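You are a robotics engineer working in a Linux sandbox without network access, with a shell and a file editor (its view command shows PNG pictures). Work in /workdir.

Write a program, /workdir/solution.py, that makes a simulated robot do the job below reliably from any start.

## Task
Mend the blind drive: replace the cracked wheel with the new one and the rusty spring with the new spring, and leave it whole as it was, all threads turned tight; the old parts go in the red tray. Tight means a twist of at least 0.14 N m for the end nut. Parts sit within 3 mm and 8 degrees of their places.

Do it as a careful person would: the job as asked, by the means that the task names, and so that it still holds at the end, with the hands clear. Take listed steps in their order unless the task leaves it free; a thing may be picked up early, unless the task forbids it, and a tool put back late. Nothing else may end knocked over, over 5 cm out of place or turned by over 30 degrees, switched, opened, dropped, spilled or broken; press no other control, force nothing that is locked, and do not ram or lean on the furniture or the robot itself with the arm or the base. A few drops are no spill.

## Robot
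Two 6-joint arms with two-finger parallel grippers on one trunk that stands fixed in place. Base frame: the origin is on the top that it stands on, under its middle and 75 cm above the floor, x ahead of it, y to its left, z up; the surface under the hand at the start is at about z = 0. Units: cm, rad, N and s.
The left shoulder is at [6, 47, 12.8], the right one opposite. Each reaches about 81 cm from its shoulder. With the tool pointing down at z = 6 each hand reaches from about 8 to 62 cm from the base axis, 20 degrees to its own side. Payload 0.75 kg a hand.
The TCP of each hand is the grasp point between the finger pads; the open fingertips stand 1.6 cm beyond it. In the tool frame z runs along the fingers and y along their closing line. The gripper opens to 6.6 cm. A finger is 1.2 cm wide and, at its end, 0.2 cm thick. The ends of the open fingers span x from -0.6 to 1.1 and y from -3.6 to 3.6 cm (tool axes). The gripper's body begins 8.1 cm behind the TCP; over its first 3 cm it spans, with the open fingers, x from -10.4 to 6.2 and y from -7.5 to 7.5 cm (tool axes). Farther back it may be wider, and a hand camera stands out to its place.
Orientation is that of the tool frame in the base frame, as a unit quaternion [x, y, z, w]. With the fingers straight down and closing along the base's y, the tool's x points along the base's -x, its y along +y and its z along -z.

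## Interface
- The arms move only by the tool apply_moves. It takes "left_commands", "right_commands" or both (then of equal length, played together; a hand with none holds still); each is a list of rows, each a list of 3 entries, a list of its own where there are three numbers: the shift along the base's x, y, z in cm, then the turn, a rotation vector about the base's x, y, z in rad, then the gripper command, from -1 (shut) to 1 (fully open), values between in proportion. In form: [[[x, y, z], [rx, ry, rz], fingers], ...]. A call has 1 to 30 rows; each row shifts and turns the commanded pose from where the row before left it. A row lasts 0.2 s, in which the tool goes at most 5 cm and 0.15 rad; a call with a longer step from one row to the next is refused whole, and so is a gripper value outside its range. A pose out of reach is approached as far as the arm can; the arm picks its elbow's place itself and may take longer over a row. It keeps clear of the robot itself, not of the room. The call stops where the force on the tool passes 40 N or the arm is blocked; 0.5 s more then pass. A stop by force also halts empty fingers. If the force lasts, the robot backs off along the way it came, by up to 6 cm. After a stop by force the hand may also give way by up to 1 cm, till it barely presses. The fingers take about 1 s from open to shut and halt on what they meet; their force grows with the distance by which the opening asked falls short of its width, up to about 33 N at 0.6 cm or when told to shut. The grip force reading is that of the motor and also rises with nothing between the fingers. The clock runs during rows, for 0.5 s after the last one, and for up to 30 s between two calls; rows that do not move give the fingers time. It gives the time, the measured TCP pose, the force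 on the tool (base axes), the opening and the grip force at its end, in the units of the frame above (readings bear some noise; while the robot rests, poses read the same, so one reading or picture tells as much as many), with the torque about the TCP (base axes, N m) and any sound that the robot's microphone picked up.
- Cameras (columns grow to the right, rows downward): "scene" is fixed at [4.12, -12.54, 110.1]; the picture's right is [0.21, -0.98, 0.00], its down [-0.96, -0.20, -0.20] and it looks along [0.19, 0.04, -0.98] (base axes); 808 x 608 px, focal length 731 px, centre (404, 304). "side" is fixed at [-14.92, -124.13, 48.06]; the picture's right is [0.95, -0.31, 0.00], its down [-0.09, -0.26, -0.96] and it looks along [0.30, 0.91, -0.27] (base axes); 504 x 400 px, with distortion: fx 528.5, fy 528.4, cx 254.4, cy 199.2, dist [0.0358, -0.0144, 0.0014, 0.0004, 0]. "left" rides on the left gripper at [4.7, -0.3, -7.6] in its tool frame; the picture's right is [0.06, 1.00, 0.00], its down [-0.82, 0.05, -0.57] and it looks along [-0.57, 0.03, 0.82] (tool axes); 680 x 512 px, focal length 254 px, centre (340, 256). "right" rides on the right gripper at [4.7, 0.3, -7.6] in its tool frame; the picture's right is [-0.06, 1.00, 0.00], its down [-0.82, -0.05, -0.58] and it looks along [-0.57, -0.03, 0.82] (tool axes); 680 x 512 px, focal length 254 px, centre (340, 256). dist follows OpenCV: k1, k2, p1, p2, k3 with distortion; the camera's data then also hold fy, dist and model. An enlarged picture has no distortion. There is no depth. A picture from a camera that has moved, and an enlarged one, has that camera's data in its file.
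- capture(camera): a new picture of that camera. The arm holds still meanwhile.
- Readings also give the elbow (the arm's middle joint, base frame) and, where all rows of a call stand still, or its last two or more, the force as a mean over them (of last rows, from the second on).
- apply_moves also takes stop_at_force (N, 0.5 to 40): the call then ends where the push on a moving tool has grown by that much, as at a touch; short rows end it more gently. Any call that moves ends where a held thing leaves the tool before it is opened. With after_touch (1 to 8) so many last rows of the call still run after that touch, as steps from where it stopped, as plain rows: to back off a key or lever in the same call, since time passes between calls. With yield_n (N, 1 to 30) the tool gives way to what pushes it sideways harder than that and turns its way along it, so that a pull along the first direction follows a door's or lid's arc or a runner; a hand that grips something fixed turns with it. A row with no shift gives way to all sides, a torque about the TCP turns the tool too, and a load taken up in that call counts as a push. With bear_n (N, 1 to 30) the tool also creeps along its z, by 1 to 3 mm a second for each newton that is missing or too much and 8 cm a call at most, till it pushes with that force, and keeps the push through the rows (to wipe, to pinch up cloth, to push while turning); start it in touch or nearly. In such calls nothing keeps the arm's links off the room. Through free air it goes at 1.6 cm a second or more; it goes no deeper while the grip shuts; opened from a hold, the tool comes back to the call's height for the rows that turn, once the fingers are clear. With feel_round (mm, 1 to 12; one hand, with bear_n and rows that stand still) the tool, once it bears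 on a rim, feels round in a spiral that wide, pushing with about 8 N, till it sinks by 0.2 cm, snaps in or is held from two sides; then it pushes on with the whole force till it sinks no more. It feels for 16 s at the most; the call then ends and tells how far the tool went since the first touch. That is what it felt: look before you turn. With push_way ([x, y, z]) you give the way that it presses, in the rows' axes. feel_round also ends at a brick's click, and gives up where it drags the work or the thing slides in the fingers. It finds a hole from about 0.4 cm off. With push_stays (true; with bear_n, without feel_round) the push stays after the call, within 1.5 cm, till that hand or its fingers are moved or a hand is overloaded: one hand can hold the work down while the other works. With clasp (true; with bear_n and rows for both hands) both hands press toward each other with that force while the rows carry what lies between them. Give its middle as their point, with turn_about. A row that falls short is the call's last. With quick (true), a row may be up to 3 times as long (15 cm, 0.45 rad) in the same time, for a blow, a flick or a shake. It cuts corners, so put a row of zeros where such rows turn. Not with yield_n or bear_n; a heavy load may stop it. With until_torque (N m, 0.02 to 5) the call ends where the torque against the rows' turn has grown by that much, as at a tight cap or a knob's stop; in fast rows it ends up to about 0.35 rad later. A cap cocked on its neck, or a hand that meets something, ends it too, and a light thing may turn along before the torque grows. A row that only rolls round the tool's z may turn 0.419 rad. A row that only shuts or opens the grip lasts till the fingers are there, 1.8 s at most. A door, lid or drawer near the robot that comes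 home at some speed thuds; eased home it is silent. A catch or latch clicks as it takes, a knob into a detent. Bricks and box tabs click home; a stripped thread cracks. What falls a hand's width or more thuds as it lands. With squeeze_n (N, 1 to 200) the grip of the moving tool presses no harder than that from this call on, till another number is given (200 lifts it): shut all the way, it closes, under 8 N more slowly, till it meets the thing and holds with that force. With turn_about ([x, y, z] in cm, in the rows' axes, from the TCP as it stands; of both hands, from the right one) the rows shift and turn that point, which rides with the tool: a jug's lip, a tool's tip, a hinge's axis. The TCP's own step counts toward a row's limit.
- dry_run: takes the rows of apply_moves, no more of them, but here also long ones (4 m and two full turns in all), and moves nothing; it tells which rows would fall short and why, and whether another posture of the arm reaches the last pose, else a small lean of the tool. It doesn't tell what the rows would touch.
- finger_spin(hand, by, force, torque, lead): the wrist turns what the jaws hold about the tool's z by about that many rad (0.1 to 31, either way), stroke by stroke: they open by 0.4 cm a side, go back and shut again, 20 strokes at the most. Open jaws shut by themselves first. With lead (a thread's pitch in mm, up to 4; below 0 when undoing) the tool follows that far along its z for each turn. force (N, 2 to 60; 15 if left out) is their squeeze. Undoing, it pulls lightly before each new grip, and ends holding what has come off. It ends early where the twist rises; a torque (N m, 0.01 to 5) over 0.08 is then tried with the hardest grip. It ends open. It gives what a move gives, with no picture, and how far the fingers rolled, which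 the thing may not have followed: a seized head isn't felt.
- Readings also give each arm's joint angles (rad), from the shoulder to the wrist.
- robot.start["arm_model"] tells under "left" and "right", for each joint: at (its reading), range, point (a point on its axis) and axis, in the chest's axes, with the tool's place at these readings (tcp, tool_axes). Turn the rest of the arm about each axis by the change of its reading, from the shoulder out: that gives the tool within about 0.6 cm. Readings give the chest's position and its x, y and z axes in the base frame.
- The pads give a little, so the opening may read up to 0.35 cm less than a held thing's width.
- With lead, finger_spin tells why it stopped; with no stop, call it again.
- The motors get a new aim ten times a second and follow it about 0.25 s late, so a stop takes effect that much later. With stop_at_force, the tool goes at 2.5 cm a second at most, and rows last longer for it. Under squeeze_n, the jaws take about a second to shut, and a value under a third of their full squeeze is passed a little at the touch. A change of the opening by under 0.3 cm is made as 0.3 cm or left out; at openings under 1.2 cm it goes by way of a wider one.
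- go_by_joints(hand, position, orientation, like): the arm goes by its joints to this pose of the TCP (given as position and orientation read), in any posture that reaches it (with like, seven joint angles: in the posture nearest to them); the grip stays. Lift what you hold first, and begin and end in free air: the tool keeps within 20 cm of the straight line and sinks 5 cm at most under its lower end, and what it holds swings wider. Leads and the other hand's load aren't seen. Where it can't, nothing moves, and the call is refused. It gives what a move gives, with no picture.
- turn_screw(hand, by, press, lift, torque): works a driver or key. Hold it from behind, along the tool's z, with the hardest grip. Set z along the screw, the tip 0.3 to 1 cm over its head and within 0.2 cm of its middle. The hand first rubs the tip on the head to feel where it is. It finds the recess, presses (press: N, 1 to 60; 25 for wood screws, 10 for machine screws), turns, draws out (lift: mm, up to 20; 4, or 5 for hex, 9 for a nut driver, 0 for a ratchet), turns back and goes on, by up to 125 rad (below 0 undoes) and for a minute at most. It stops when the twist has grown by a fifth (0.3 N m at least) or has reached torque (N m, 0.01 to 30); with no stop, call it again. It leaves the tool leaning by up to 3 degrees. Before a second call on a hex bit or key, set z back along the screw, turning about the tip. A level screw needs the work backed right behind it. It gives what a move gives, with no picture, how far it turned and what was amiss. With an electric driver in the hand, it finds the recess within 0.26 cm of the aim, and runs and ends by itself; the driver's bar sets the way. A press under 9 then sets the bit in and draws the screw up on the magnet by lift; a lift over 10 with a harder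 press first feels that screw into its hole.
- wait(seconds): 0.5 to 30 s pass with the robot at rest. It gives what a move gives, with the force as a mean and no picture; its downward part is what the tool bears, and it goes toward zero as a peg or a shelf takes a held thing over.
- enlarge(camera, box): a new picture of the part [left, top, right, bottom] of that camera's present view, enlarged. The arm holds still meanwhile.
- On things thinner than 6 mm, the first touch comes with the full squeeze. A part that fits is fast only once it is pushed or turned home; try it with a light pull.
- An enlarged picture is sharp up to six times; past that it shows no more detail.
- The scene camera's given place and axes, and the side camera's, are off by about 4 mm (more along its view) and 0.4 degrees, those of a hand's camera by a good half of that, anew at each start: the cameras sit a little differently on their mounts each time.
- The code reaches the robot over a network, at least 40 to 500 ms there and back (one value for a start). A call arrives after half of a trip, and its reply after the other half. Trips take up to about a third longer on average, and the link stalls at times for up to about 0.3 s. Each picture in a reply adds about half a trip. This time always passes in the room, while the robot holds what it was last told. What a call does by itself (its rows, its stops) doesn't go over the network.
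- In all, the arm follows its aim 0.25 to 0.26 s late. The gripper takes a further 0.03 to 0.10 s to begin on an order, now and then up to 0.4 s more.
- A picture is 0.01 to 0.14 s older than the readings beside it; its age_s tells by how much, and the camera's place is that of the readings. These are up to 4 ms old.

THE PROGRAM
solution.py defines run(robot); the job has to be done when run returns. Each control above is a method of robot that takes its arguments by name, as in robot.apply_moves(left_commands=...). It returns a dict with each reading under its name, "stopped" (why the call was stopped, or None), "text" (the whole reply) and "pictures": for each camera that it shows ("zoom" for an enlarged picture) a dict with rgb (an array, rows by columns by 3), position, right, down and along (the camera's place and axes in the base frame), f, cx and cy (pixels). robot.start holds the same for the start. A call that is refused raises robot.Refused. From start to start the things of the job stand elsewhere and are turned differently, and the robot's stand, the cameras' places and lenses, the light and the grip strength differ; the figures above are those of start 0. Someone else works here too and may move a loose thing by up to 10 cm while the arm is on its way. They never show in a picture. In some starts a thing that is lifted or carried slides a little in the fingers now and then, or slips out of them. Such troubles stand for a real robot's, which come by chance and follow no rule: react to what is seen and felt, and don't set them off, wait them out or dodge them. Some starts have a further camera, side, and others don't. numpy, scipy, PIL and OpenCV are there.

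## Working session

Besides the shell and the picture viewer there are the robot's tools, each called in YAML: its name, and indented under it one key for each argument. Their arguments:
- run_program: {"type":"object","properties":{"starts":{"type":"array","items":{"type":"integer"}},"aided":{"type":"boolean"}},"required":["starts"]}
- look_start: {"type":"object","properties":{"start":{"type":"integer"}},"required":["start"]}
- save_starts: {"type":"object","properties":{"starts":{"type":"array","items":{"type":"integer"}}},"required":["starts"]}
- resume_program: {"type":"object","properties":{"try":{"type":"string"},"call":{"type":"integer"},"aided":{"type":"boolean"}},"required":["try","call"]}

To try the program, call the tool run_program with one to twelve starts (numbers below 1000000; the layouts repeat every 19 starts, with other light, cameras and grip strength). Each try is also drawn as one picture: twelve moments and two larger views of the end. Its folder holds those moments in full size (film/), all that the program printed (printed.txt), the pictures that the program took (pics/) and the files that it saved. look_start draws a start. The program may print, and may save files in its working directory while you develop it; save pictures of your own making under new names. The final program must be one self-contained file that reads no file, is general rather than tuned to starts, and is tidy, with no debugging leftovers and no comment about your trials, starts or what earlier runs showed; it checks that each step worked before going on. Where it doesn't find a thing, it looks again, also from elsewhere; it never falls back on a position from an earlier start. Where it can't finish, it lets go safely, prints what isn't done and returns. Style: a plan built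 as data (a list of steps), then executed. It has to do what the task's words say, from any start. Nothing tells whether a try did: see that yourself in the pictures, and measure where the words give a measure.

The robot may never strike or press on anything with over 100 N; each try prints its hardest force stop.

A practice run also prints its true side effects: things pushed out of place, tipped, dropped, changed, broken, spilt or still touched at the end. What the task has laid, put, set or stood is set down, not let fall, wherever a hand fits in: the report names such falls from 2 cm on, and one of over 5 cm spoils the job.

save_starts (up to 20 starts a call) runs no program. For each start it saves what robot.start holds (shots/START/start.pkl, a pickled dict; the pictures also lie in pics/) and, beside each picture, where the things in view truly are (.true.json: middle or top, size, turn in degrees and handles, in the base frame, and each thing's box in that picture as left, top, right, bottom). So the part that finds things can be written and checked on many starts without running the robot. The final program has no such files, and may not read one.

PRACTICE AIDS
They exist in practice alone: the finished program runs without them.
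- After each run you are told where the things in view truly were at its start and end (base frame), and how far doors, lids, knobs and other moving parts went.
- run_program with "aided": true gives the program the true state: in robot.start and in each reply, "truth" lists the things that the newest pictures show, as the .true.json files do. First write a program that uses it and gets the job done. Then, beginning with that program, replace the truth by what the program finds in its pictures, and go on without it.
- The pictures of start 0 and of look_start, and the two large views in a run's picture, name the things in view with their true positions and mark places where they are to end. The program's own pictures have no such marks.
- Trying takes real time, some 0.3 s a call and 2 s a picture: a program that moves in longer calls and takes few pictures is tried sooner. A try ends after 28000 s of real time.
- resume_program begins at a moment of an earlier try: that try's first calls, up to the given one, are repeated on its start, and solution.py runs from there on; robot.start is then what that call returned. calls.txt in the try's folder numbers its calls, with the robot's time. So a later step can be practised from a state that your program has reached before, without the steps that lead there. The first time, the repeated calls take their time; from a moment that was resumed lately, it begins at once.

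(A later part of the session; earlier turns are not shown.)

```bash
cd /workdir && cat src/f_bench.py
```

```text
# ---------------------------------------------------------------- what is where

CELL = 0.4
AREA = grid(np.arange(6, 50, CELL), np.arange(-48, 52, CELL))      # the part of the table that the arms work on
LOOKOUTS = [(28, 0.3), (28, 1.0), (44, 1.0), (44, 0.45)]           # distance from the shoulder, angle inward
SLOPES = arc(0.22, 0, count=6)[:, :3]                               # tilts of a part that rests on the mat's edge
LEANS = (0, 0.15, -0.15, 0.3, -0.3, 0.5, -0.5)
LEAN_GAIN = 6                       # how much farther a leaning hand reaches with ease


@dataclass(eq=False)
class Part:
    name: str
    shape: Shape
    warm: bool                      # brown or yellow, rather than grey or white
    place: str = 'unknown'          # or: pin, likely pin, hand, table, tray
    pose: np.ndarray = None         # in the frame of the block, of the hand, or else of the base
    offered: bool = False           # it was offered to the pin since it was last gripped
    tight: bool = False

    def reached(self, goal):
        return {'table': self.place in ('table', 'tray'), 'tray': self.place == 'tray', 'tight': self.tight,
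                'pin': self.place == 'pin' and self.pose[2, 3] < self.shape.landing + 0.35}[goal]

    def looks_right(self, picture, fit, support):
        if fit.support < support:
            return False
        colours, seen = picture.colours(apply(fit.pose, self.shape.skin(picture.eye(fit.pose))))
        red, _, blue = colours[seen].sum(0)
        return seen.any() and (red > 1.08 * blue) == self.warm


def tray_in(picture, yaw):
    """The pose, turned within a right angle of yaw, at which the tray covers the most red; None if too little."""
    colours, seen = picture.colours(AREA + [0, 0, MAT + TRAY_RIM - 0.4])
    votes = np.where(colours[..., 0] > 1.35 * colours[..., 1:].max(-1), 1, -1).astype(np.float32) * seen
    around, most, best = grid(*[np.arange(-21, 22) * CELL] * 2), 0.3, None
    for turn in yaw + np.arange(-30, 30) * np.pi / 60:
        stencil = np.clip((TRAY_HALF - abs(around @ rot([0, 0, turn]))[..., :2]).min(-1) / CELL + 0.5, 0, 1)
        shares = cv2.filter2D(votes, -1, stencil / stencil.sum(), borderType=cv2.BORDER_CONSTANT)
        if shares.max() > most:
            most, best = shares.max(), shift(*AREA.reshape(-1, 3)[shares.argmax(), :2], MAT) @ spin(turn)
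    return best


def room_in(picture):
    """For each cell of the area, how far the plain ground round it reaches."""
    colours, seen = picture.colours(AREA + [0, 0, MAT])
    tone = cv2.GaussianBlur(np.log(colours + 15), (0, 0), 0.6)
    plain = cv2.morphologyEx(tone, cv2.MORPH_GRADIENT, np.ones((3, 3))).max(-1) < 0.2
    return cv2.distanceTransform((seen & plain).astype(np.uint8), cv2.DIST_L2, 5) * CELL


def tiles(spacing):
    places = grid(np.arange(6 + spacing / 2, 48, spacing), np.arange(spacing / 2 - 46, 50, spacing))
    return [shift(x, y, MAT) for x, y, _ in places.reshape(-1, 3)]


class Bench:
    """What is known of the things on the table, and the looks that keep it up to date."""

    def __init__(self, robot):
        self.robot = robot
        self.arms = [Arm(robot, side) for side in ('left', 'right')]
        self.calibration = Calibration(self.arms)
        self.introduced = set()                     # the arms that have seen the block where it now stands
        self.active = set(self.arms)                # the arms that are not at home
        self.tray, self.tray_known = spin(np.pi / 2), False
        self.misses = []                            # parts, each with a place where a hand did not find it
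        self.parts = {name: Part(name, shape, warm, *(('pin', shift(z=shape.seat)) if fitted else ()))
                      for name, shape, warm, fitted in PARTS}

    @property
    def block(self):
        return self.calibration.block

    def at(self, *places):
        return [part for part in self.parts.values() if part.place in places]

    def nearest_arm(self, frame):
        return max(self.arms, key=lambda arm: arm.spare(frame[:3, 3] + WRIST))

    def pin_tubes(self):
        """The solids on the pin's axis, in the block's frame."""
        return [tube for part in self.at('pin', 'likely pin') for tube in part.shape.tubes_at(part.pose[2, 3])]

    def in_tray(self, places):
        return (abs(apply(inv(self.tray), places)[..., :2]) < TRAY_HALF).all(-1)

    def obstacles(self, skip):
        loose = [apply(part.pose, part.shape.rims()) for part in self.at('table', 'tray') if part is not skip]
        return np.vstack([TRUNK_POINTS, apply(self.block, BLOCK_POINTS), apply(self.tray, TRAY_POINTS), *loose])

    def hand_for(self, arm, part, frame):
        """The hand pose for a part at frame that is in range and clear of things, with little roll or lean."""
        grasps = [inv(part.pose)] if part is arm.load else [part.shape.grasp(lean) for lean in LEANS]
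        obstacles, boxes = self.obstacles(part), gripper_boxes(part.shape.width + 1.4)

        def merit(hand):
            points = apply(inv(hand), obstacles)
            clear = min(norm(points - np.clip(points, *box), axis=1).min() for box in boxes)
            roll = step_between(arm.facing(apply(hand, -WRIST)), hand)[5]
            return (min(clear, 2) + 4 * min(arm.spare(apply(hand, -WRIST)), 0)
                    - 0.3 * abs(roll) - 8 * lean_of(inv(frame) @ hand))

        return max((frame @ spin(step * np.pi / 6) @ grasp for step in range(12) for grasp in grasps), key=merit)

    # ------------------------------------------------------------ taking turns

    def send_home(self, but=None):
        for arm in self.arms:
            if arm in self.active and arm is not but:
                arm.travel(arm.facing(arm.polar(22, 0.15, 21)))
                self.active.remove(arm)

    def call_up(self, arm):
        """Give an arm the table to itself."""
        self.send_home(but=arm)
        self.active.add(arm)

    def use(self, arm):
        """Call up an arm and see that it is calibrated on the block."""
        if self.block is None:
            self.find_block()
        self.call_up(arm)
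        if arm not in self.introduced:
            arm.travel(arm.raised(arm.facing(self.block[:3, 3]), 19.6, 3))
            turns = [flip + turn for flip in (0, np.pi) for turn in (-0.1, -0.05, 0, 0.05, 0.1)]
            guesses = [shift(z=z) @ self.block @ spin(turn) for turn in turns for z in (-1, 0, 1)]
            self.take_bearings(arm, arm.look(), guesses, 5)
            self.see_block(arm)
            self.introduced.add(arm)

    # ------------------------------------------------------------ searching the whole area

    def scene(self, points=None):
        """A picture from the scene camera, enlarged to just show the points if any are given."""
        if points is None:
            return Picture.of(self.robot.capture(camera='scene')['pictures']['scene'])
        whole = Picture.of(self.robot.start['pictures']['scene'])
        box = enlarged_box(apply(inv(whole.camera), points), whole.focal, whole.centre, whole.size)
        return Picture.of(self.robot.enlarge(camera='scene', box=box)['pictures']['zoom'])

    def viewpoints(self):
        """The scene camera, then each hand's at its lookouts; with each, the regions that it shows well."""
        self.send_home()
        yield self.scene, [corners((9, low, 0), (45, high, 3)) for low, high in ((-2, 46), (-42, 6))]
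        for arm, (distance, angle) in product(self.arms, LOOKOUTS):
            self.call_up(arm)
            arm.travel(arm.facing(arm.polar(distance, angle, 22)))
            yield arm.look_past_load, [arm.polar(distance, angle) + corners((-12, -12, 0), (12, 12, 3))]

    def find_block(self):
        for look, _ in self.viewpoints():
            picture = look()
            spacing = np.clip(0.16 * picture.camera[2, 3], 6, 14)
            guesses = [tile @ spin(step * np.pi / 24) for tile in tiles(spacing) for step in range(48)]
            fits = picture.search(block_outline(self.pin_tubes()), guesses, 0.6 * spacing, (2, 2, 1, .05, .05, .1), 20)
            if fits and fits[0].support > 0.7 and fits[0].count > 200:
                self.calibration.block = shift(z=MAT - fits[0].pose[2, 3]) @ upright(fits[0].pose)
                self.calibration.doubt_block(1, 0.05)
                return
        raise Trouble('the block is nowhere to be seen')

    def find_tray(self):
        for look, _ in self.viewpoints():
            if self.note_tray(look()):
                return
        raise Trouble('the tray is nowhere to be seen')

    def note_tray(self, picture):
        tray = tray_in(picture, rotvec(self.tray[:3, :3])[2])
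        self.tray_known = tray is not None
        if self.tray_known:
            for part in self.at('tray'):
                part.pose = tray @ inv(self.tray) @ part.pose
            self.tray = tray
        return self.tray_known

    def sightings(self, picture, part):
        """Poses at which a picture may show a part: within reach, and where no other thing is known to be."""
        known = [apply(other.pose, other.shape.rims(0.2)) for other in self.at('table', 'tray')]
        picture = picture.without(*known, *[apply(self.block, body) for body in BLOCK_BODIES])
        fits = picture.coarser(16, AREA.mean((0, 1))).search(part.shape.outline(), tiles(5), 3,
                                                             (1, 1, 0.3, 0.15, 0.15, 0.001), 30)
        poses = []
        for fit in fits:
            place = fit.pose[:3, 3]
            if (fit.count > 70 and part.looks_right(picture, fit, 0.45)
                    and self.nearest_arm(fit.pose).spare(place + WRIST + [0, 0, 6]) > -LEAN_GAIN
                    and sum(missed is part and norm(at - place) < 2 for missed, at in self.misses) < 2
                    and all(norm(other[:3, 3] - place) > 2 for other in poses)):
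                poses.append(upright(fit.pose))
        return poses[:4]

    def find_part(self, part):
        """Search for a part. A sighting counts only if an enlarged picture bears it out."""
        for look, regions in self.viewpoints():
            for frame in (frame for region in regions for frame in self.sightings(look(region), part)):
                if self.measure(look(apply(frame, part.shape.rims(1))), part, [frame], SLOPES, 0.8) is not None:
                    part.place, part.pose = 'table', frame
                    return
        raise Trouble(f'the {part.name} is nowhere to be seen')

    def free_spot(self, part, holder, taker):
        """A plain place, well away from all else, where one arm can put a part and it or the other can take it."""
        places, radius = AREA + [0, 0, MAT], part.shape.radius
        clear = cKDTree(self.obstacles(part)[:, :2]).query(AREA[..., :2])[0] - radius
        from_pin = norm(places - self.block[:3, 3], axis=-1)
        spare = {arm: arm.spare(places + WRIST + [0, 0, 6]) for arm in self.arms}
        allowed = ((clear > 2) & (from_pin > 9) & (spare[holder] > 0) & (spare[taker] > 1 - LEAN_GAIN)
                   & (AREA[..., 0] < 39) & (abs(AREA[..., 1]) < 44) & ~self.in_tray(places))
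        in_the_way = sum(np.clip(spare[arm] + 8, 0, 4) for arm in self.arms if arm not in (holder, taker))
        merit = (np.minimum(clear, 6) + np.minimum(spare[holder], 2) + np.minimum(spare[taker], 2)
                 - 0.7 * in_the_way - 0.06 * from_pin)
        for wanted in (2.0, 1.0):
            room = room_in(self.scene().without(*[body for arm in self.arms for body in arm.bodies()])) - radius
            fits = allowed & (room > wanted)
            if fits.any():
                return places[fits][(merit + 1.5 * np.minimum(room, 3.5))[fits].argmax()]
            self.send_home()
        raise Trouble(f'there is no room for the {part.name}')

    # ------------------------------------------------------------ close looks

    def take_bearings(self, arm, picture, guesses, reach):
        """Fit the block in a hand's picture and correct the calibration by it."""
        fit = arm.past_load(picture).lock(block_outline(self.pin_tubes()), guesses, reach,
                                          (2, 2, 2, 0.1, 0.1, 0.1), (11, 40))
        if fit.support < 0.5 or fit.count < 100:
            self.calibration.block, self.introduced = None, set()
            raise Trouble('the block is not where it was')
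        if abs(step_between(self.block, fit.pose)[5]) > np.pi / 2:
            self.calibration.block = self.block @ spin(np.pi)
        self.calibration.update(arm, fit)

    def see_block(self, arm):
        """Take bearings from an enlarged picture of the block, which also shows any held part."""
        points = [apply(self.block, body) for body in BLOCK_BODIES]
        held = [apply(arm.hand @ arm.load.pose, arm.load.shape.rims(0.4))] if arm.load else []
        picture = arm.look(np.vstack(points + held))
        self.take_bearings(arm, picture, [self.block @ spin(turn) for turn in (-0.05, 0, 0.05)], 1.5)
        picture.camera = arm.camera
        return picture

    def see_guard(self, arm):
        """Tells whether the chain guard lies in its place."""
        picture = arm.look_past_load(apply(self.block, BLOCK_BODIES[1])).coarser(40, self.block[:3, 3])
        fit = picture.fit(guard_outline, self.block, (5, 4, 3, 2), (0.05, 0.05, 0.03, 0.003, 0.003, 0.003))
        return fit.support > 0.6

    @staticmethod
    def measure(picture, part, frames, tilts, reach, others=()):
        """The pose of a part that lies within reach of one of the frames, maybe tilted by one of the tilts; or None."""
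        shape = part.shape
        tilts, lean = ([], 0.01) if shape.coiled else (tilts, 0.08)
        turns, turn = (np.arange(8) * np.pi / 40, 0.3) if shape.lobed else ([0], 0.001)
        guesses = [frame @ pose(rot(tilt)) @ spin(angle)
                   for frame, tilt, angle in product(frames, [np.zeros(3), *tilts], turns)]
        fit = picture.lock(shape.outline(others), guesses, reach, (0.5, 0.5, 0.5, lean, lean, turn), (25, 55))
        return fit.pose if fit.count > 30 and part.looks_right(picture, fit, 0.48) else None

    def see_on_pin(self, arm, part, rises=(0,)):
        """Look at the block and measure a part on top of its stack. Tells whether the part is there."""
        self.calibration.doubt_block(0.15, 0.01)
        picture, height = self.see_block(arm), part.pose[2, 3]
        others = [(radius, low - height, high - height, bore) for radius, low, high, bore in BARE_PIN]
        frames = [self.block @ shift(z=rise) @ upright(part.pose) for rise in rises]
        seen = self.measure(picture, part, frames, [], 0.3, others)
        if seen is None or norm((inv(self.block) @ seen)[:2, 3]) > 0.4:
            part.place = 'likely pin'
            return False
        part.place, part.pose = 'pin', inv(self.block) @ seen
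        return True

    def see_in_hand(self, arm):
        """Look at the block and measure how the held part sits in the fingers."""
        part, picture = arm.load, self.see_block(arm)
        if part.shape.coiled:
            return
        closing_line = inv(part.pose)[:3, 1]
        seen = self.measure(picture, part, [arm.hand @ shift(z=slide) @ part.pose for slide in (0, 0.5)],
                            [-0.2 * closing_line, 0.2 * closing_line], 0.6)
        if seen is None:
            raise Trouble('it is not seen in the fingers')
        part.pose = inv(arm.hand) @ seen

    def inspect(self, arm, part):
        """Measure a loose part from just above it. Tells whether it is there."""
        self.use(arm)
        arm.asked = FULL_OPENING
        arm.travel(arm.raised(self.hand_for(arm, part, upright(part.pose)), 7.0))
        picture = arm.look(apply(part.pose, part.shape.rims(2.5)))
        seen = self.measure(picture, part, [upright(part.pose)], SLOPES, 2.5)
        if seen is None:
            part.place = 'unknown'
            self.misses.append((part, part.pose[:3, 3]))
            return False
        part.place = 'tray' if self.in_tray(seen[:3, 3]) else 'table'
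        part.pose = seen if tilt_of(seen) > 0.09 else upright(seen)
        return True
```

```bash
cd /workdir && cat src/g_work.py src/h_plan.py
```

```text
# ---------------------------------------------------------------- handling the parts

SQUEEZE, FULL_SQUEEZE = 20, 200     # N
PITCH = 0.125
STROKE = 5.6
LEAD = PITCH * STROKE / (2 * np.pi)
FIRM_TWIST, LEAST_TWIST = 0.36, 0.29        # N m as read, with the wrist's own friction
TRAY_SLOTS = {SPRING: 3.3, WHEEL: -2.3}
SIDE_STEPS = [np.zeros(2), *arc(0.09, 0, sweep=4 * np.pi, count=5)[:, :2]]


class Fitter(Bench):
    def carry_out(self, part, goal):
        """Get a part from wherever it is to a goal, taking stock and going on after each trouble."""
        troubles, shaken = 0, False
        for _ in range(40):
            try:
                if shaken:
                    self.recover()
                    shaken = False
                if part.reached(goal):
                    return
                if troubles == 8:
                    break
                self.advance(part, goal)
            except (Trouble, self.robot.Refused) as trouble:
                print(f'{part.name}: {trouble}')
                troubles, shaken = min(troubles + 1, 8), True
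        raise Trouble(f'gave up on the {part.name}')

    def advance(self, part, goal):
        """Do the next thing that brings a part nearer to its goal."""
        if self.block is None:
            return self.find_block()
        if not self.tray_known:
            return self.find_tray()
        if part.place == 'unknown':
            return self.find_part(part)
        at_pin = self.nearest_arm(self.block)
        if part.place == 'likely pin':
            return self.check_pin(at_pin, part)
        if part.place == 'pin':
            return self.fasten(at_pin, part) if goal == 'tight' else self.take_off_pin(at_pin, part)
        holder = next((arm for arm in self.arms if arm.load is part), None)
        last = {'table': holder, 'tray': self.nearest_arm(self.tray)}.get(goal, at_pin)
        if holder is None:
            reaches = last.spare(part.pose[:3, 3] + WRIST + [0, 0, 6]) > -LEAN_GAIN
            return self.pick_up(last if reaches else self.nearest_arm(part.pose), part)
        self.use(holder)
        if holder is last and goal == 'tray':
            return self.put_in_tray(holder)
        if holder is last and goal != 'table' and not part.offered and lean_of(part.pose) < 0.25:
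            return self.put_on_pin(holder)
        return self.set_down(holder, shift(*self.free_spot(part, holder, last)))

    def recover(self):
        """Take stock of what the hands hold, and raise them."""
        for arm in self.active:
            if arm.load:
                arm.set_fingers(0)
            if arm.load and not self.holds(arm, arm.load):
                over_pin = self.block is not None and norm((arm.hand - self.block)[:2, 3]) < 2
                self.release(arm, 'likely pin' if over_pin else 'unknown', shift(z=arm.load.shape.landing))
            elif not arm.load:
                arm.set_fingers(np.clip(arm.opening + 1.2, 3, FULL_OPENING))
            if arm.hand[2, 3] < CRUISE - 0.5:
                arm.move(arm.raised(arm.hand, CRUISE), pace=1, free=False)

    def stand_back(self):
        """Set down anything still held, and take both hands home."""
        for part in self.at('hand'):
            self.carry_out(part, 'table')
        self.recover()
        self.send_home()

    # ------------------------------------------------------------ gripping and letting go

    @staticmethod
    def holds(arm, part):
        return abs(arm.opening - part.shape.width) < 0.35

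    def check_hold(self, arm):
        if not self.holds(arm, arm.load):
            raise Trouble('it is not in the fingers')

    def grip(self, arm, part, hand, heights, squeeze=SQUEEZE):
        """Come down round a part and shut the fingers on it."""
        arm.asked = part.shape.width + 1.4
        arm.approach(hand, heights)
        arm.set_fingers(0, squeeze_n=squeeze)
        if not self.holds(arm, part):
            raise Trouble('the fingers missed it')

    @staticmethod
    def take_up(arm, part, where):
        """Count a gripped part as held; the fingers have centred it."""
        part.place, part.pose, part.offered, arm.load = 'hand', inv(arm.hand) @ where, False, part
        part.pose[1, 3] = 0

    @staticmethod
    def release(arm, place, where):
        part, arm.load = arm.load, None
        part.place, part.pose = place, where
        arm.set_fingers(part.shape.width + 1.3)

    # ------------------------------------------------------------ table and tray

    def pick_up(self, arm, part):
        if not self.inspect(arm, part):
            raise Trouble('it is not where it was')
        above = part.shape.height - part.shape.tip + 0.7
        self.grip(arm, part, self.hand_for(arm, part, part.pose), (above, 0.9, 0.3, 0))
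        self.take_up(arm, part, part.pose)
        arm.move(shift(z=4) @ arm.hand, pace=1.5)
        self.check_hold(arm)

    def set_down(self, arm, frame):
        part = arm.load
        hand = self.hand_for(arm, part, frame)
        arm.travel(shift(z=4.5) @ hand)
        arm.move(shift(z=1) @ hand, pace=0.8)
        self.check_hold(arm)
        if not arm.touch_down(shift(z=0.1) @ hand, MAT + 0.6):
            raise Trouble('it met no ground')
        self.release(arm, 'table', arm.hand @ part.pose)
        arm.move(shift(z=part.shape.height - part.shape.tip + 1) @ arm.hand, pace=1)
        if not self.inspect(arm, part):
            raise Trouble('it is not where it was set down')

    def put_in_tray(self, arm):
        arm.travel(arm.raised(arm.facing(self.tray[:3, 3]) @ shift(x=-2), CRUISE + 4.5))
        self.check_hold(arm)
        if not self.note_tray(arm.look_past_load()):
            raise Trouble('the tray is not where it was')
        self.set_down(arm, self.tray @ shift(TRAY_SLOTS[arm.load.shape], 0, TRAY_FLOOR))

    # ------------------------------------------------------------ the pin

    def over_pin(self, arm, height, roll=0.0):
        return arm.facing(self.block[:3, 3] + [0, 0, height], roll)

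    def look_down_pin(self, arm, part, roll, rises=(0,)):
        """Stand over the pin with open fingers and measure the part on top of the stack, if it is there."""
        self.use(arm)
        arm.asked = FULL_OPENING
        arm.travel(self.over_pin(arm, PIN_TOP + FINGER_END + 1.6, roll))
        return self.see_on_pin(arm, part, rises)

    def check_pin(self, arm, part):
        """Look, if need be from two sides, whether a part is on the pin."""
        roll = arm.joints[5]
        if not (self.look_down_pin(arm, part, roll)
                or self.look_down_pin(arm, part, roll - np.copysign(1.6, roll), (-0.7, -0.35, 0, 0.4, 0.8, 1.2))):
            part.place = 'unknown'
            raise Trouble('it is not on the pin')

    def on_block(self, arm):
        """The held part's pose in the block's frame."""
        return inv(self.block) @ arm.hand @ arm.load.pose

    def on_axis(self, arm, height, aside=(0, 0)):
        """The hand pose that has the held part on the pin's axis at a height, turned as it is now."""
        return self.block @ pose(upright(self.on_block(arm))[:3, :3], (*aside, height)) @ inv(arm.load.pose)

    def slide_to(self, arm, height, stage, aside=(0, 0)):
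        """Slide the held part along the pin in stages of about so many cm. Tells whether nothing held it up."""
        start = self.on_block(arm)[2, 3]
        for level in np.linspace(start, height, int(abs(height - start) / stage) + 2)[1:]:
            arm.move(self.on_axis(arm, level, aside), pace=max(0.4 * stage, 0.4), free=False)
            self.check_hold(arm)
            if self.on_block(arm)[2, 3] > level + 0.35:
                return False
        return True

    def lower_to_seat(self, arm):
        """Slide the held part down till it rests on its seat, and let go. Where it catches, try a little aside."""
        shape = arm.load.shape
        for number, aside in enumerate(SIDE_STEPS):
            if number:
                arm.move(self.on_axis(arm, self.on_block(arm)[2, 3] + 0.4, aside), pace=0.4, free=False)
            if self.slide_to(arm, shape.landing - 1, 0.42, aside):
                raise Trouble('it met no seat')
            height = self.on_block(arm)[2, 3]
            if height < shape.landing + (0.9 if shape.coiled else 0.4):
                arm.ease()
                self.release(arm, 'likely pin', self.on_block(arm))
                return arm.move(arm.raised(arm.hand, MAT + PIN_TOP + FINGER_END + 1), pace=1.5)
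            if height > (PIN_TOP + PIN_STEP) / 2 and shape is not NUT:
                break
        raise Trouble('it caught on the pin')

    def leave_guard(self, arm):
        """Raise the held wheel out of the chain guard. If that clings, twist it off just above its place."""
        arm.move(self.on_axis(arm, WHEEL.seat + 1.6), pace=0.04, free=False)
        for _ in range(4):
            self.slide_to(arm, WHEEL.seat + 4.5, 2)
            if self.see_guard(arm):
                return
            self.slide_to(arm, WHEEL.seat + 1.5, 2)
            for twist in (1, -1.8, 0.8):
                arm.roll(twist)
        self.lower_to_seat(arm)
        raise Trouble('the chain guard comes up with it')

    def take_off_pin(self, arm, part):
        if part.shape is NUT:
            self.unscrew(arm, part)
        else:
            if not self.look_down_pin(arm, part, 0):
                raise Trouble('it is not seen on the pin')
            height = max(part.shape.seat, part.pose[2, 3] - 0.15)
            self.grip(arm, part, self.over_pin(arm, height + part.shape.hold), (2.2, 1, 0.3, 0))
            self.take_up(arm, part, self.block @ shift(z=height))
        if part.shape is WHEEL:
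            self.leave_guard(arm)
        self.slide_to(arm, CRUISE - MAT - part.shape.hold, 2)
        self.calibration.doubt_block(0.15, 0.01)
        self.see_in_hand(arm)

    def put_on_pin(self, arm):
        part = arm.load
        part.offered = True
        arm.travel(self.hand_for(arm, part, self.block @ shift(z=CRUISE - MAT - part.shape.hold)))
        self.check_hold(arm)
        self.see_in_hand(arm)
        for height in (1.3, 0.7):
            arm.move(self.on_axis(arm, PIN_TOP + height), pace=0.8)
        self.see_in_hand(arm)
        arm.approach(self.on_axis(arm, PIN_TOP), (0.5, 0.3, 0.2))
        self.lower_to_seat(arm)

    # ------------------------------------------------------------ the nut

    def grip_nut(self, arm, nut, roll, first):
        """Centre the hand on the pin with the wrist rolled this far, and shut it on the nut."""
        if first:
            seen = self.look_down_pin(arm, nut, roll, NUT.seat - nut.pose[2, 3] + NUT.run * np.array([0, 0.5, 1]))
        else:
            arm.set_fingers(NUT.width + 1.4)
            arm.roll(roll - arm.joints[5])
            seen = self.see_on_pin(arm, nut)
        if not seen:
            raise Trouble('it is not seen on the pin')
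        hand = self.over_pin(arm, nut.pose[2, 3] + NUT.hold + 0.05, roll)
        self.grip(arm, nut, hand, (1.6, 0.7, 0.2, 0) if first else (0,), FULL_SQUEEZE)

    def unscrew(self, arm, nut):
        """Turn the nut stroke by stroke till it follows a light pull."""
        for stroke in range(12):
            self.grip_nut(arm, nut, -STROKE / 2, stroke == 0)
            arm.move(shift(z=0.06) @ arm.hand, free=False)
            if stroke == 0:
                arm.roll(0.6, turn_a_row=0.06)
            arm.roll(STROKE / 2 - arm.joints[5], LEAD)
            nut.pose = shift(z=LEAD) @ nut.pose
            if nut.pose[2, 3] > NUT.landing - 0.24:
                low = arm.hand
                arm.move(shift(z=0.3) @ low, free=False)
                rise = arm.hand[2, 3] - low[2, 3]
                if rise > 0.14:
                    return self.take_up(arm, nut, shift(z=rise) @ self.block @ nut.pose)
                arm.move(shift(z=-0.03) @ low, free=False)
        raise Trouble('it does not come off its thread')

    def fasten(self, arm, nut):
        """Run the nut down stroke by stroke till its twist rises at its seat, and tighten it."""
        for stroke in range(14):
            self.grip_nut(arm, nut, STROKE / 2, stroke == 0)
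            arm.move(shift(z=-0.08) @ arm.hand, free=False)
            pace = 0.08 if nut.pose[2, 3] < NUT.seat + 0.2 else 0.25
            stopped = arm.roll(-STROKE / 2 - arm.joints[5], -LEAD, pace, until_torque=0.08)
            nut.pose = shift(z=LEAD * (arm.joints[5] / STROKE - 0.5)) @ nut.pose
            if stopped and nut.pose[2, 3] < NUT.seat + 0.25 and self.tighten(arm, nut):
                nut.tight = True
                return self.recover()
        raise Trouble('it does not run down its thread')

    def tighten(self, arm, nut):
        """Turn the nut on in small steps till it bears a firm twist. Tells whether it is tight."""
        self.grip_nut(arm, nut, 0.5, False)
        twists = []
        while len(twists) < 40 and max(twists, default=0) < FIRM_TWIST:
            arm.roll(-0.022)
            twists.append(-arm.twist)
        arm.ease()
        return max(twists) > LEAST_TWIST
# ---------------------------------------------------------------- the job

PLAN = [
    ('end nut', 'table', 'undo the end nut and lay it aside'),
    ('brass collar', 'table', 'lay the brass collar aside'),
    ('tube adapter', 'table', 'lay the tube adapter aside'),
    ('rusty spring', 'tray', 'put the rusty spring in the tray'),
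    ('cracked wheel', 'tray', 'put the cracked wheel in the tray'),
    ('new wheel', 'pin', 'fit the new wheel'),
    ('new spring', 'pin', 'fit the new spring'),
    ('tube adapter', 'pin', 'put the tube adapter back'),
    ('brass collar', 'pin', 'put the brass collar back'),
    ('end nut', 'pin', 'put the end nut back'),
    ('end nut', 'tight', 'turn the end nut tight'),
]


def run(robot):
    fitter = Fitter(robot)
    for number, (name, goal, _) in enumerate(PLAN):
        try:
            fitter.carry_out(fitter.parts[name], goal)
        except Trouble as trouble:
            print(f"{trouble}. Not done: {'; '.join(words for _, _, words in PLAN[number:])}.")
            break
    else:
        print('The blind drive is mended.')
    try:
        fitter.stand_back()
    except (Trouble, robot.Refused) as trouble:
        print(f'The hands are not clear: {trouble}.')
```

```bash
cd /workdir && cat src/b_vis.py src/c_block.py src/d_parts.py
```

```text
# ---------------------------------------------------------------- fitting outlines to pictures
# An outline is a function of the eye's place that gives the visible edge points of a thing,
# one a row: the point and the edge's direction, in the thing's own frame.

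FEWEST_POINTS = 25


def line(start, end, step=0.25, trim=0.15):
    start, end = np.array(start, float), np.array(end, float)
    length = norm(end - start)
    shares = np.linspace(trim / length, 1 - trim / length, max(int(length / step), 2))[:, None]
    return np.hstack([start + shares * (end - start), 0 * shares + (end - start) / length])


def arc(radius, z, middle=(0, 0), start=0.0, sweep=2 * np.pi, count=48):
    angle = start + (np.arange(count) + 0.5) / count * sweep
    cos, sin = np.cos(angle), np.sin(angle)
    return np.stack([middle[0] + radius * cos, middle[1] + radius * sin, z + 0 * cos, -sin, cos, 0 * cos], 1)


def lobes(radius, z, depth, count=10):
    angle = (np.arange(120) + 0.5) / 120 * 2 * np.pi
    out = np.stack([np.cos(angle), np.sin(angle), 0 * angle], 1)
    reach, slope = radius + depth * np.cos(count * angle), -count * depth * np.sin(count * angle)
    along = slope[:, None] * out + reach[:, None] * np.cross([0, 0, 1], out)
    return np.hstack([reach[:, None] * out + [0, 0, z], unit(along)])


def flanks(eye, radius, low, high):
    """The two lines along which a cylinder stands out against the ground."""
    away = np.hypot(*eye[:2])
    if away < 1.15 * radius:
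        return np.zeros((0, 6))
    angles = np.arctan2(eye[1], eye[0]) + np.arccos(radius / away) * np.array([-1, 1])
    feet = radius * np.stack([np.cos(angles), np.sin(angles)], 1)
    return np.vstack([line((*foot, low), (*foot, high), 0.15, 0.1) for foot in feet])


def behind_box(eye, points, low, high):
    ray = points - eye + 1e-9
    a, b = (np.array(low) - eye) / ray, (np.array(high) - eye) / ray
    return np.maximum(np.minimum(a, b).max(1), 0) < np.minimum(np.maximum(a, b).min(1), 1)


def behind_tube(eye, points, radius, low, high, bore=0.0):
    ray = points - eye + 1e-9
    square, along = (ray[:, :2] ** 2).sum(1), ray[:, :2] @ eye[:2]

    def crossings(r):
        half = np.sqrt(np.maximum(along ** 2 - square * (eye[:2] @ eye[:2] - r * r), 0))
        return (-along - half) / square, (-along + half) / square

    a, b = (low + 0.02 - eye[2]) / ray[:, 2], (high - 0.02 - eye[2]) / ray[:, 2]
    enter, leave = crossings(radius - 0.02)
    enter = np.maximum(np.maximum(enter, np.minimum(a, b)), 0)
    leave = np.minimum(np.minimum(leave, np.maximum(a, b)), 1)
    hidden = enter < leave
    if bore:
        bore_enter, bore_leave = crossings(bore + 0.02)
        hidden &= (bore_enter > enter) | (bore_leave < leave)
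    return hidden


def colour_dot(a, b):
    """Product of two colour gradients that counts a change of hue more than one of brightness."""
    return (a * b).mean(-1) + 3 * ((a * b).mean(-1) - a.mean(-1) * b.mean(-1))


@dataclass
class Fit:
    pose: np.ndarray
    support: float = 0.0            # share of the outline that lies on edges
    count: int = 0                  # its points that do
    weight: np.ndarray = None       # information on the pose, in the thing's axes


class Picture:
    """An image with its camera's pose and a mask of the pixels that are open to view."""

    def __init__(self, rgb, focal, centre, camera, mask=None):
        self.rgb, self.focal, self.centre, self.camera = rgb, focal, np.array(centre, float), camera
        self.size = np.array(rgb.shape[1::-1])
        self.tone = cv2.GaussianBlur(np.sqrt(rgb.astype(np.float32) + 4) * 16, (0, 0), 0.7)
        self.open = np.ones(rgb.shape[:2], np.uint8) if mask is None else mask

    @classmethod
    def of(cls, shot):
        axes = Rotation.from_matrix(np.array([shot['right'], shot['down'], shot['along']]).T).as_matrix()
        return cls(shot['rgb'], float(shot['f']), (shot['cx'] - 0.5, shot['cy'] - 0.5), pose(axes, shot['position']))

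    def without(self, *bodies):
        """The picture less what these bodies, given by their corners, cover."""
        mask = self.open.copy()
        for body in bodies:
            cv2.fillConvexPoly(mask, cv2.convexHull(self.project(body).astype(np.int32)), 0)
        return Picture(self.rgb, self.focal, self.centre, self.camera, mask)

    def coarser(self, detail, place):
        """The picture shrunk to about so many pixels a cm at a place."""
        factor = self.focal / norm(place - self.camera[:3, 3]) / detail
        if factor < 1.2:
            return self
        rgb, mask = (cv2.resize(image, None, fx=1 / factor, fy=1 / factor, interpolation=cv2.INTER_AREA)
                     for image in (self.rgb, self.open))
        return Picture(rgb, self.focal / factor, (self.centre + 0.5) / factor - 0.5, self.camera, mask)

    def project(self, points):
        seen = (points - self.camera[:3, 3]) @ self.camera[:3, :3]
        return self.centre + self.focal * seen[..., :2] / np.maximum(seen[..., 2:], 0.1)

    def sample(self, image, pixels):
        grid = pixels.astype(np.float32).reshape(len(pixels), -1, 2)
        values = cv2.remap(image, grid[..., 0], grid[..., 1], cv2.INTER_LINEAR, borderMode=cv2.BORDER_REPLICATE)
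        return values.reshape(pixels.shape[:-1] + image.shape[2:])

    def shows(self, pixels):
        inside = ((pixels > 3) & (pixels < self.size - 4)).all(-1)
        return inside & (self.sample(self.open, pixels) > 0)

    def colours(self, points):
        """The colours at points, and which of these are in view."""
        pixels = self.project(points)
        return self.sample(self.rgb, pixels).astype(np.float32), self.shows(pixels)

    def eye(self, frame):
        return apply(inv(frame), self.camera[:3, 3])

    def trace(self, outline, frame):
        """Points of an outline that are in view, with their pixels and the edge normals there."""
        edges = outline(self.eye(frame))
        points = apply(frame, edges[:, :3])
        pixels = self.project(points)
        along = unit(self.project(points + 1e-3 * edges[:, 3:] @ frame[:3, :3].T) - pixels)
        seen = self.shows(pixels) if len(edges) else np.zeros(0, bool)
        return edges[seen, :3], pixels[seen], along[seen, ::-1] * [-1, 1]

    def edges_across(self, pixels, normals, reach):
        """Offsets and strengths of the edges met along each normal."""
        steps, sideways = np.arange(-reach - 2, reach + 3.0), np.arange(-2, 3.0)
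        grid = (pixels[:, None, None] + steps[:, None, None] * normals[:, None, None]
                + sideways[:, None] * (normals[:, ::-1] * [1, -1])[:, None, None])
        profile = self.sample(self.tone, grid).mean(2)
        slope = (profile[:, 2:] - profile[:, :-2]) / 2
        strength = np.sqrt(np.maximum(colour_dot(slope, slope), 0))
        before, here, after = strength[:, :-2], strength[:, 1:-1], strength[:, 2:]
        peak = (here > before) & (here >= after) & (here > 1.2)
        offset = steps[2:-2] + 0.5 * (before - after) / np.minimum(before - 2 * here + after, -1e-6)
        return offset * peak, here * peak

    def fit(self, outline, guess, reaches, spread):
        """Pull an outline onto the edges, searching less far (in pixels) in each round."""
        frame, prior = guess, np.diag(1 / np.array(spread, float) ** 2)
        for reach in reaches:
            points, pixels, normals = self.trace(outline, frame)
            if len(points) < FEWEST_POINTS:
                return Fit(frame)
            offsets, strengths = self.edges_across(pixels, normals, reach + 1)
            view = inv(self.camera) @ frame
            seen = apply(view, points)
            pull = np.c_[normals, -(normals * seen[:, :2]).sum(1) / seen[:, 2]] * self.focal / seen[:, 2:]
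            pull = pull @ view[:3, :3]
            slope = np.hstack([pull, np.cross(points, pull)])
            rows, step = np.arange(len(points)), np.zeros(6)
            for sigma in np.maximum(reach * np.array([0.7, 0.6, 0.5, 0.4, 0.35, 0.3]), 0.8):
                near = np.exp(-0.5 * ((offsets - (slope @ step)[:, None]) / sigma) ** 2)
                best = (np.sqrt(np.minimum(strengths, 25)) * near).argmax(1)
                offset, strength = offsets[rows, best], strengths[rows, best]
                miss = offset - slope @ step
                trust = strength / (strength + 3) / (1 + (miss / (0.6 * sigma)) ** 2) / max(sigma, 1) ** 2 / 2
                weight = slope.T @ (slope * trust[:, None]) + prior
                step = np.linalg.solve(weight, slope.T @ (trust * offset) + prior @ step_between(frame, guess))
            frame = nudged(frame, step)
        good = (strength > 1.5) & (abs(offset - slope @ step) < 1.0)
        return Fit(frame, good.mean(), good.sum(), weight)

    def edge_field(self):
        """Edge direction at each pixel as a doubled-angle vector, so that the contrast's sign drops out."""
        gx, gy = (cv2.Sobel(self.tone, cv2.CV_32F, *order) / 8 for order in ((1, 0), (0, 1)))
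        xx, yy, xy = colour_dot(gx, gx), colour_dot(gy, gy), colour_dot(gx, gy)
        return cv2.GaussianBlur(np.dstack([xx - yy, 2 * xy]) * (self.open / (xx + yy + 9))[..., None], (0, 0), 1.2)

    def slide(self, outline, guesses, reach):
        """Slide each guess in its own plane, by about reach cm at most; the best matches come first."""
        field, matches = self.edge_field(), []
        for frame in guesses:
            points, pixels, normals = self.trace(outline, frame)
            if len(points) < FEWEST_POINTS:
                continue
            view = inv(self.camera) @ frame
            middle = apply(view, points.mean(0))
            span = int(reach * self.focal / max(middle[2], 5)) + 1
            corner = np.floor(pixels.min(0)).astype(int)
            cells = np.round(pixels - corner).astype(int)
            stencil = np.zeros((*(cells.max(0)[::-1] + 1), 2), np.float32)
            doubled = np.c_[normals[:, 0] ** 2 - normals[:, 1] ** 2, 2 * normals.prod(1)]
            np.add.at(stencil, (cells[:, 1], cells[:, 0]), doubled)
            window = cv2.warpAffine(field, np.float32([[1, 0, span - corner[0]], [0, 1, span - corner[1]]]),
                                    (stencil.shape[1] + 2 * span, stencil.shape[0] + 2 * span))
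            scores = cv2.matchTemplate(window, stencil, cv2.TM_CCORR)
            row, column = np.unravel_index(scores.argmax(), scores.shape)
            ray = middle + np.array([column - span, row - span, 0]) * middle[2] / self.focal
            moved = ray * (view[:3, 2] @ middle) / (view[:3, 2] @ ray) - middle
            matches.append((scores.max(), self.camera @ shift(*moved) @ view))
        return [frame for _, frame in sorted(matches, key=lambda match: -match[0])]

    def search(self, outline, guesses, reach, spread, count):
        """The best fits of an outline within reach of the guesses, the best first."""
        starts = self.slide(outline, guesses, reach)[:count]
        return sorted((self.fit(outline, start, (6, 4, 3, 2), spread) for start in starts), key=lambda fit: -fit.count)

    def lock(self, outline, guesses, reach, spread, details):
        """The best fit, found at the first of two details (pixels a cm) and refined at the second."""
        coarse, fine = (self.coarser(detail, guesses[0][:3, 3]) for detail in details)
        fits = coarse.search(outline, guesses, reach, spread, 5)
        return fine.fit(outline, fits[0].pose, (5, 4, 3, 2), spread) if fits else Fit(guesses[0])
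# ---------------------------------------------------------------- shapes

MAT = 0.6                           # thickness of the mat
PIN_TOP, PIN_STEP = 10.28, 8.4      # the pin is threaded and thinner between these heights
FINGER_END = 1.63                   # how far the fingertips stand beyond the TCP
FULL_OPENING = 6.6


def guard_outline(_eye):
    return np.vstack([arc(2.844, 3.914, count=120), arc(2.5, 3.914, count=120)])


def plate_edges():
    """Edges of the steel bracket on the block and of the chain guard."""
    edges = [line((-2.2, -3.594, 2.46), (2.2, -3.594, 2.46), 0.2), guard_outline(None)[::3]]
    edges += [line((-3.6, y, 4.458), (3.6, y, 4.458)) for y in (4.125, 4.389)]
    for side in (-1, 1):
        x = 3.587 * side
        edges += [line((x, -2.2, 2.46), (x, -0.9, 2.46), 0.15), line((x, 0.9, 2.46), (x, 4.1, 2.46), 0.2),
                  line((x, 4.125, 2.6), (x, 4.125, 4.5), 0.2),
                  arc(1.444, 2.46, (2.143 * side, -2.15), (side - 3) * np.pi / 4, np.pi / 2, 10),
                  line((5.776 * side, -0.8, 2.428), (5.776 * side, 0.8, 2.428), 0.12)]
        edges += [line((3.7 * side, y, 2.428), (5.72 * side, y, 2.428), 0.15) for y in (-0.795, 0.795)]
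    return np.vstack(edges + [arc(0.304, PIN_TOP, count=20)])


def block_outline(tubes):
    """Outline of the block, less what the tubes (radius, low, high) on its pin hide."""
    fixed, half, height, rounding = plate_edges(), (7.0, 5.0), 2.19, 0.254

    def outline(eye):
        edges = [fixed]
        for axis in (0, 1):
            for side in (-1, 1):
                outside = side * eye[axis] > half[axis]
                middle = np.array([half[axis] - rounding, rounding if outside else height - rounding])
                out, z = middle + rounding * unit(np.array([side * eye[axis], eye[2]]) - middle)[::-1] * [1, -1]
                ends = [(side * out, end, z) if axis == 0 else (end, side * out, z)
                        for end in (0.4 - half[1 - axis], half[1 - axis] - 0.4)]
                edges.append(line(*ends, 0.4))
        edges = np.vstack(edges)
        points = edges[:, :3]
        hidden = behind_box(eye, points, (-3.57, 4.2, 2.2), (3.57, 4.35, 4.37))
        for tube in [(2.75, 2.5, 3.9, 2.65), (0.55, 2.5, 8.7), *tubes]:
            hidden |= behind_tube(eye, points, *tube)
        return edges[~hidden]

    return outline


BLOCK_BODIES = [corners((-7, -5, 0), (7, 5, 2.5)), corners((-3.6, -3, 2), (3.6, 4.4, 4.5)),
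                corners((-1.8, -1.8, 4), (1.8, 1.8, PIN_TOP))]
BLOCK_POINTS = np.vstack([grid(np.linspace(-7, 7, 11), np.linspace(-5, 5, 8)).reshape(-1, 3) + [0, 0, 2.4],
                          line((-3.6, 4.3, 4.5), (3.6, 4.3, 4.5), 1)[:, :3], arc(2.85, 4, count=12)[:, :3],
                          *[arc(1.5, z, count=8)[:, :3] for z in (6, 8, PIN_TOP)]])
TRAY_HALF, TRAY_FLOOR, TRAY_RIM = np.array([6.5, 5.0]), 0.4, 2.2
TRAY_POINTS = np.array([point for point in grid(*np.linspace(0.3 - TRAY_HALF, TRAY_HALF - 0.3, 11).T).reshape(-1, 3)
                        if (abs(point[:2]) > TRAY_HALF - 0.4).any()]) + [0, 0, TRAY_RIM]
TRUNK_POINTS = np.vstack([arc(5.5 if z < 12 else 2.5, z, count=16)[:, :3] for z in range(2, 40, 2)])

# Sharp edges of the open finger on the tool's +y side, and the corners of its whole body.
FINGER_EDGES = [((0.83, 3.3, 1.628), (-0.116, 3.3, 1.632), 0.08), ((-0.116, 3.3, 1.632), (-1.204, 3.295, -4.8), 0.25),
                ((0.458, 3.308, -0.521), (-0.557, 3.312, -5.76), 0.25),
                ((0.458, 3.308, -0.521), (1.599, 3.298, -4.69), 0.25),
                ((0.934, 3.598, 1.3), (2.356, 4.793, -4.2), 0.25)]
FINGER_BODY = np.array([(0.95, 3.25, 1.72), (-0.2, 3.25, 1.72), (0.95, 3.65, 1.72), (-1.3, 3.25, -4.8),
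                        (2.5, 3.25, -4.2), (2.5, 5.0, -4.2), (-1.3, 7.0, -4.8), (2.5, 7.0, -4.8)])


def finger_outline(_eye):
    return np.vstack([line(np.multiply(start, mirror), np.multiply(end, mirror), step)
                      for mirror in ((1, 1, 1), (1, -1, 1)) for start, end, step in FINGER_EDGES])


def finger_bodies(opening):
    body = FINGER_BODY - [0, (FULL_OPENING - opening) / 2, 0]
    return [body, body * [1, -1, 1]]


def gripper_boxes(opening):
    """Boxes, by their opposite corners in the tool's frame, that hold the fingers and the gripper's body."""
    slices = [(-0.7, 1.3, 1.0, 0.3, FINGER_END), (-0.9, 1.8, 2.0, -1.5, 0.3), (-1.3, 2.5, 4.0, -8.1, -1.5)]
    return [((back, -opening / 2 - side, root), (front, opening / 2 + side, end))
            for back, front, side, root, end in slices] + [((-10.4, -7.5, -20), (6.2, 7.5, -8.1))]
@dataclass(frozen=True)
class Shape:
    """A round part. All heights but the seat's are above its underside."""
    rings: tuple                    # sharp edges: radius, height and, if lobed, the lobes' depth
    tubes: tuple                    # solids: radius, low, high, bore
    width: float                    # between the fingers
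    tip: float                      # height of the fingertips when it is held
    seat: float                     # height of its underside on the pin
    smooth: bool = True             # its walls have straight flanks
    coiled: bool = False            # its many like edges hide its tilt, and its place in the fingers
    run: float = 0.0                # how far it rises from its seat till it is off its thread

    @property
    def radius(self):
        return max(ring[0] for ring in self.rings)

    @property
    def height(self):
        return max(tube[2] for tube in self.tubes)

    @property
    def lobed(self):
        return any(len(ring) > 2 for ring in self.rings)

    @property
    def hold(self):
        """Height of the TCP when it is held."""
        return self.tip + FINGER_END

    @property
    def landing(self):
        """Height at which it comes to rest when it is slid down the pin."""
        return self.seat + self.run

    def grasp(self, lean):
        """The hand's pose on it, leaning about the fingers' closing line."""
        pivot = shift(z=self.tip + 0.3 + 0.6 * abs(lean))
        return pivot @ pose(rot([0, lean, 0])) @ pointing_down((0, 0, FINGER_END - 0.3), 0)

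    def rims(self, margin=0.0):
        return np.vstack([arc(self.radius + margin, z, count=12)[:, :3] for z in (-margin, self.height + margin)])

    def tubes_at(self, z):
        return [(radius, low + z, high + z, bore) for radius, low, high, bore in self.tubes]

    def outline(self, others=()):
        """Its outline, less what it hides of itself and what other tubes on its axis hide."""
        rings = [arc(*ring, count=60) if len(ring) == 2 else lobes(*ring) for ring in self.rings]

        def outline(eye):
            sides = [flanks(eye, radius + 0.02, low, high) for radius, low, high, _ in self.tubes if self.smooth]
            edges = np.vstack(rings + sides)
            hidden = np.any([behind_tube(eye, edges[:, :3], *tube) for tube in [*self.tubes, *others]], 0)
            return edges[~hidden]

        return outline

    def skin(self, eye):
        """Points on the wall that faces the eye and on the top."""
        radius, low, high, bore = self.tubes[-1]
        facing = np.arctan2(eye[1], eye[0]) - 1
        walls = [arc(radius, z, start=facing, sweep=2, count=12) for z in np.linspace(low, high, 6)[1:-1]]
        return np.vstack(walls + [arc((radius + bore) / 2, high, count=24)])[:, :3]


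WHEEL = Shape(((1.347, 2.6), (0.633, 2.6), (2.397, 1.0), (2.396, 0.054), (1.396, 1.135)),
              ((2.38, 0, 1, 0), (1.33, 1, 2.6, 0.63)), width=2.7, tip=1.35, seat=2.8)
SPRING = Shape(((0.877, 1.58), (0.677, 1.67), (0.882, 0.26)), ((0.88, 0.1, 1.6, 0.7),),
               width=1.7, tip=0.5, seat=5.35, coiled=True)
ADAPTER = Shape(((1.768, 3.5), (0.647, 3.5), (1.809, -0.02)), ((1.76, 0, 3.5, 0.65),),
                width=3.5, tip=2.0, seat=4.12, smooth=False)
COLLAR = Shape(((1.254, 0.9), (1.299, 0.823), (0.706, 0.89), (0.626, 0.805), (1.298, 0.03), (0.625, 0.07)),
               ((1.28, 0.06, 0.82, 0.64),), width=2.5, tip=0.2, seat=7.64)
NUT = Shape(((0.429, 1.4), (1.313, 1.415, 0.075), (1.408, 0.085, 0.08)), ((1.25, 0, 1.4, 0.43),),
            width=2.7, tip=0.15, seat=8.62, smooth=False, run=0.76)
BARE_PIN = [(0.6, 0, PIN_STEP, 0), (0.42, PIN_STEP, PIN_TOP, 0), (2.85, 2.5, 3.95, 2.5)]

# Name, shape, whether it is brown or yellow, whether it is on the pin at first; from the bottom up.
PARTS = [('cracked wheel', WHEEL, True, True), ('new wheel', WHEEL, False, False),
         ('rusty spring', SPRING, True, True), ('new spring', SPRING, False, False),
         ('tube adapter', ADAPTER, False, True), ('brass collar', COLLAR, True, True), ('end nut', NUT, False, True)]
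```

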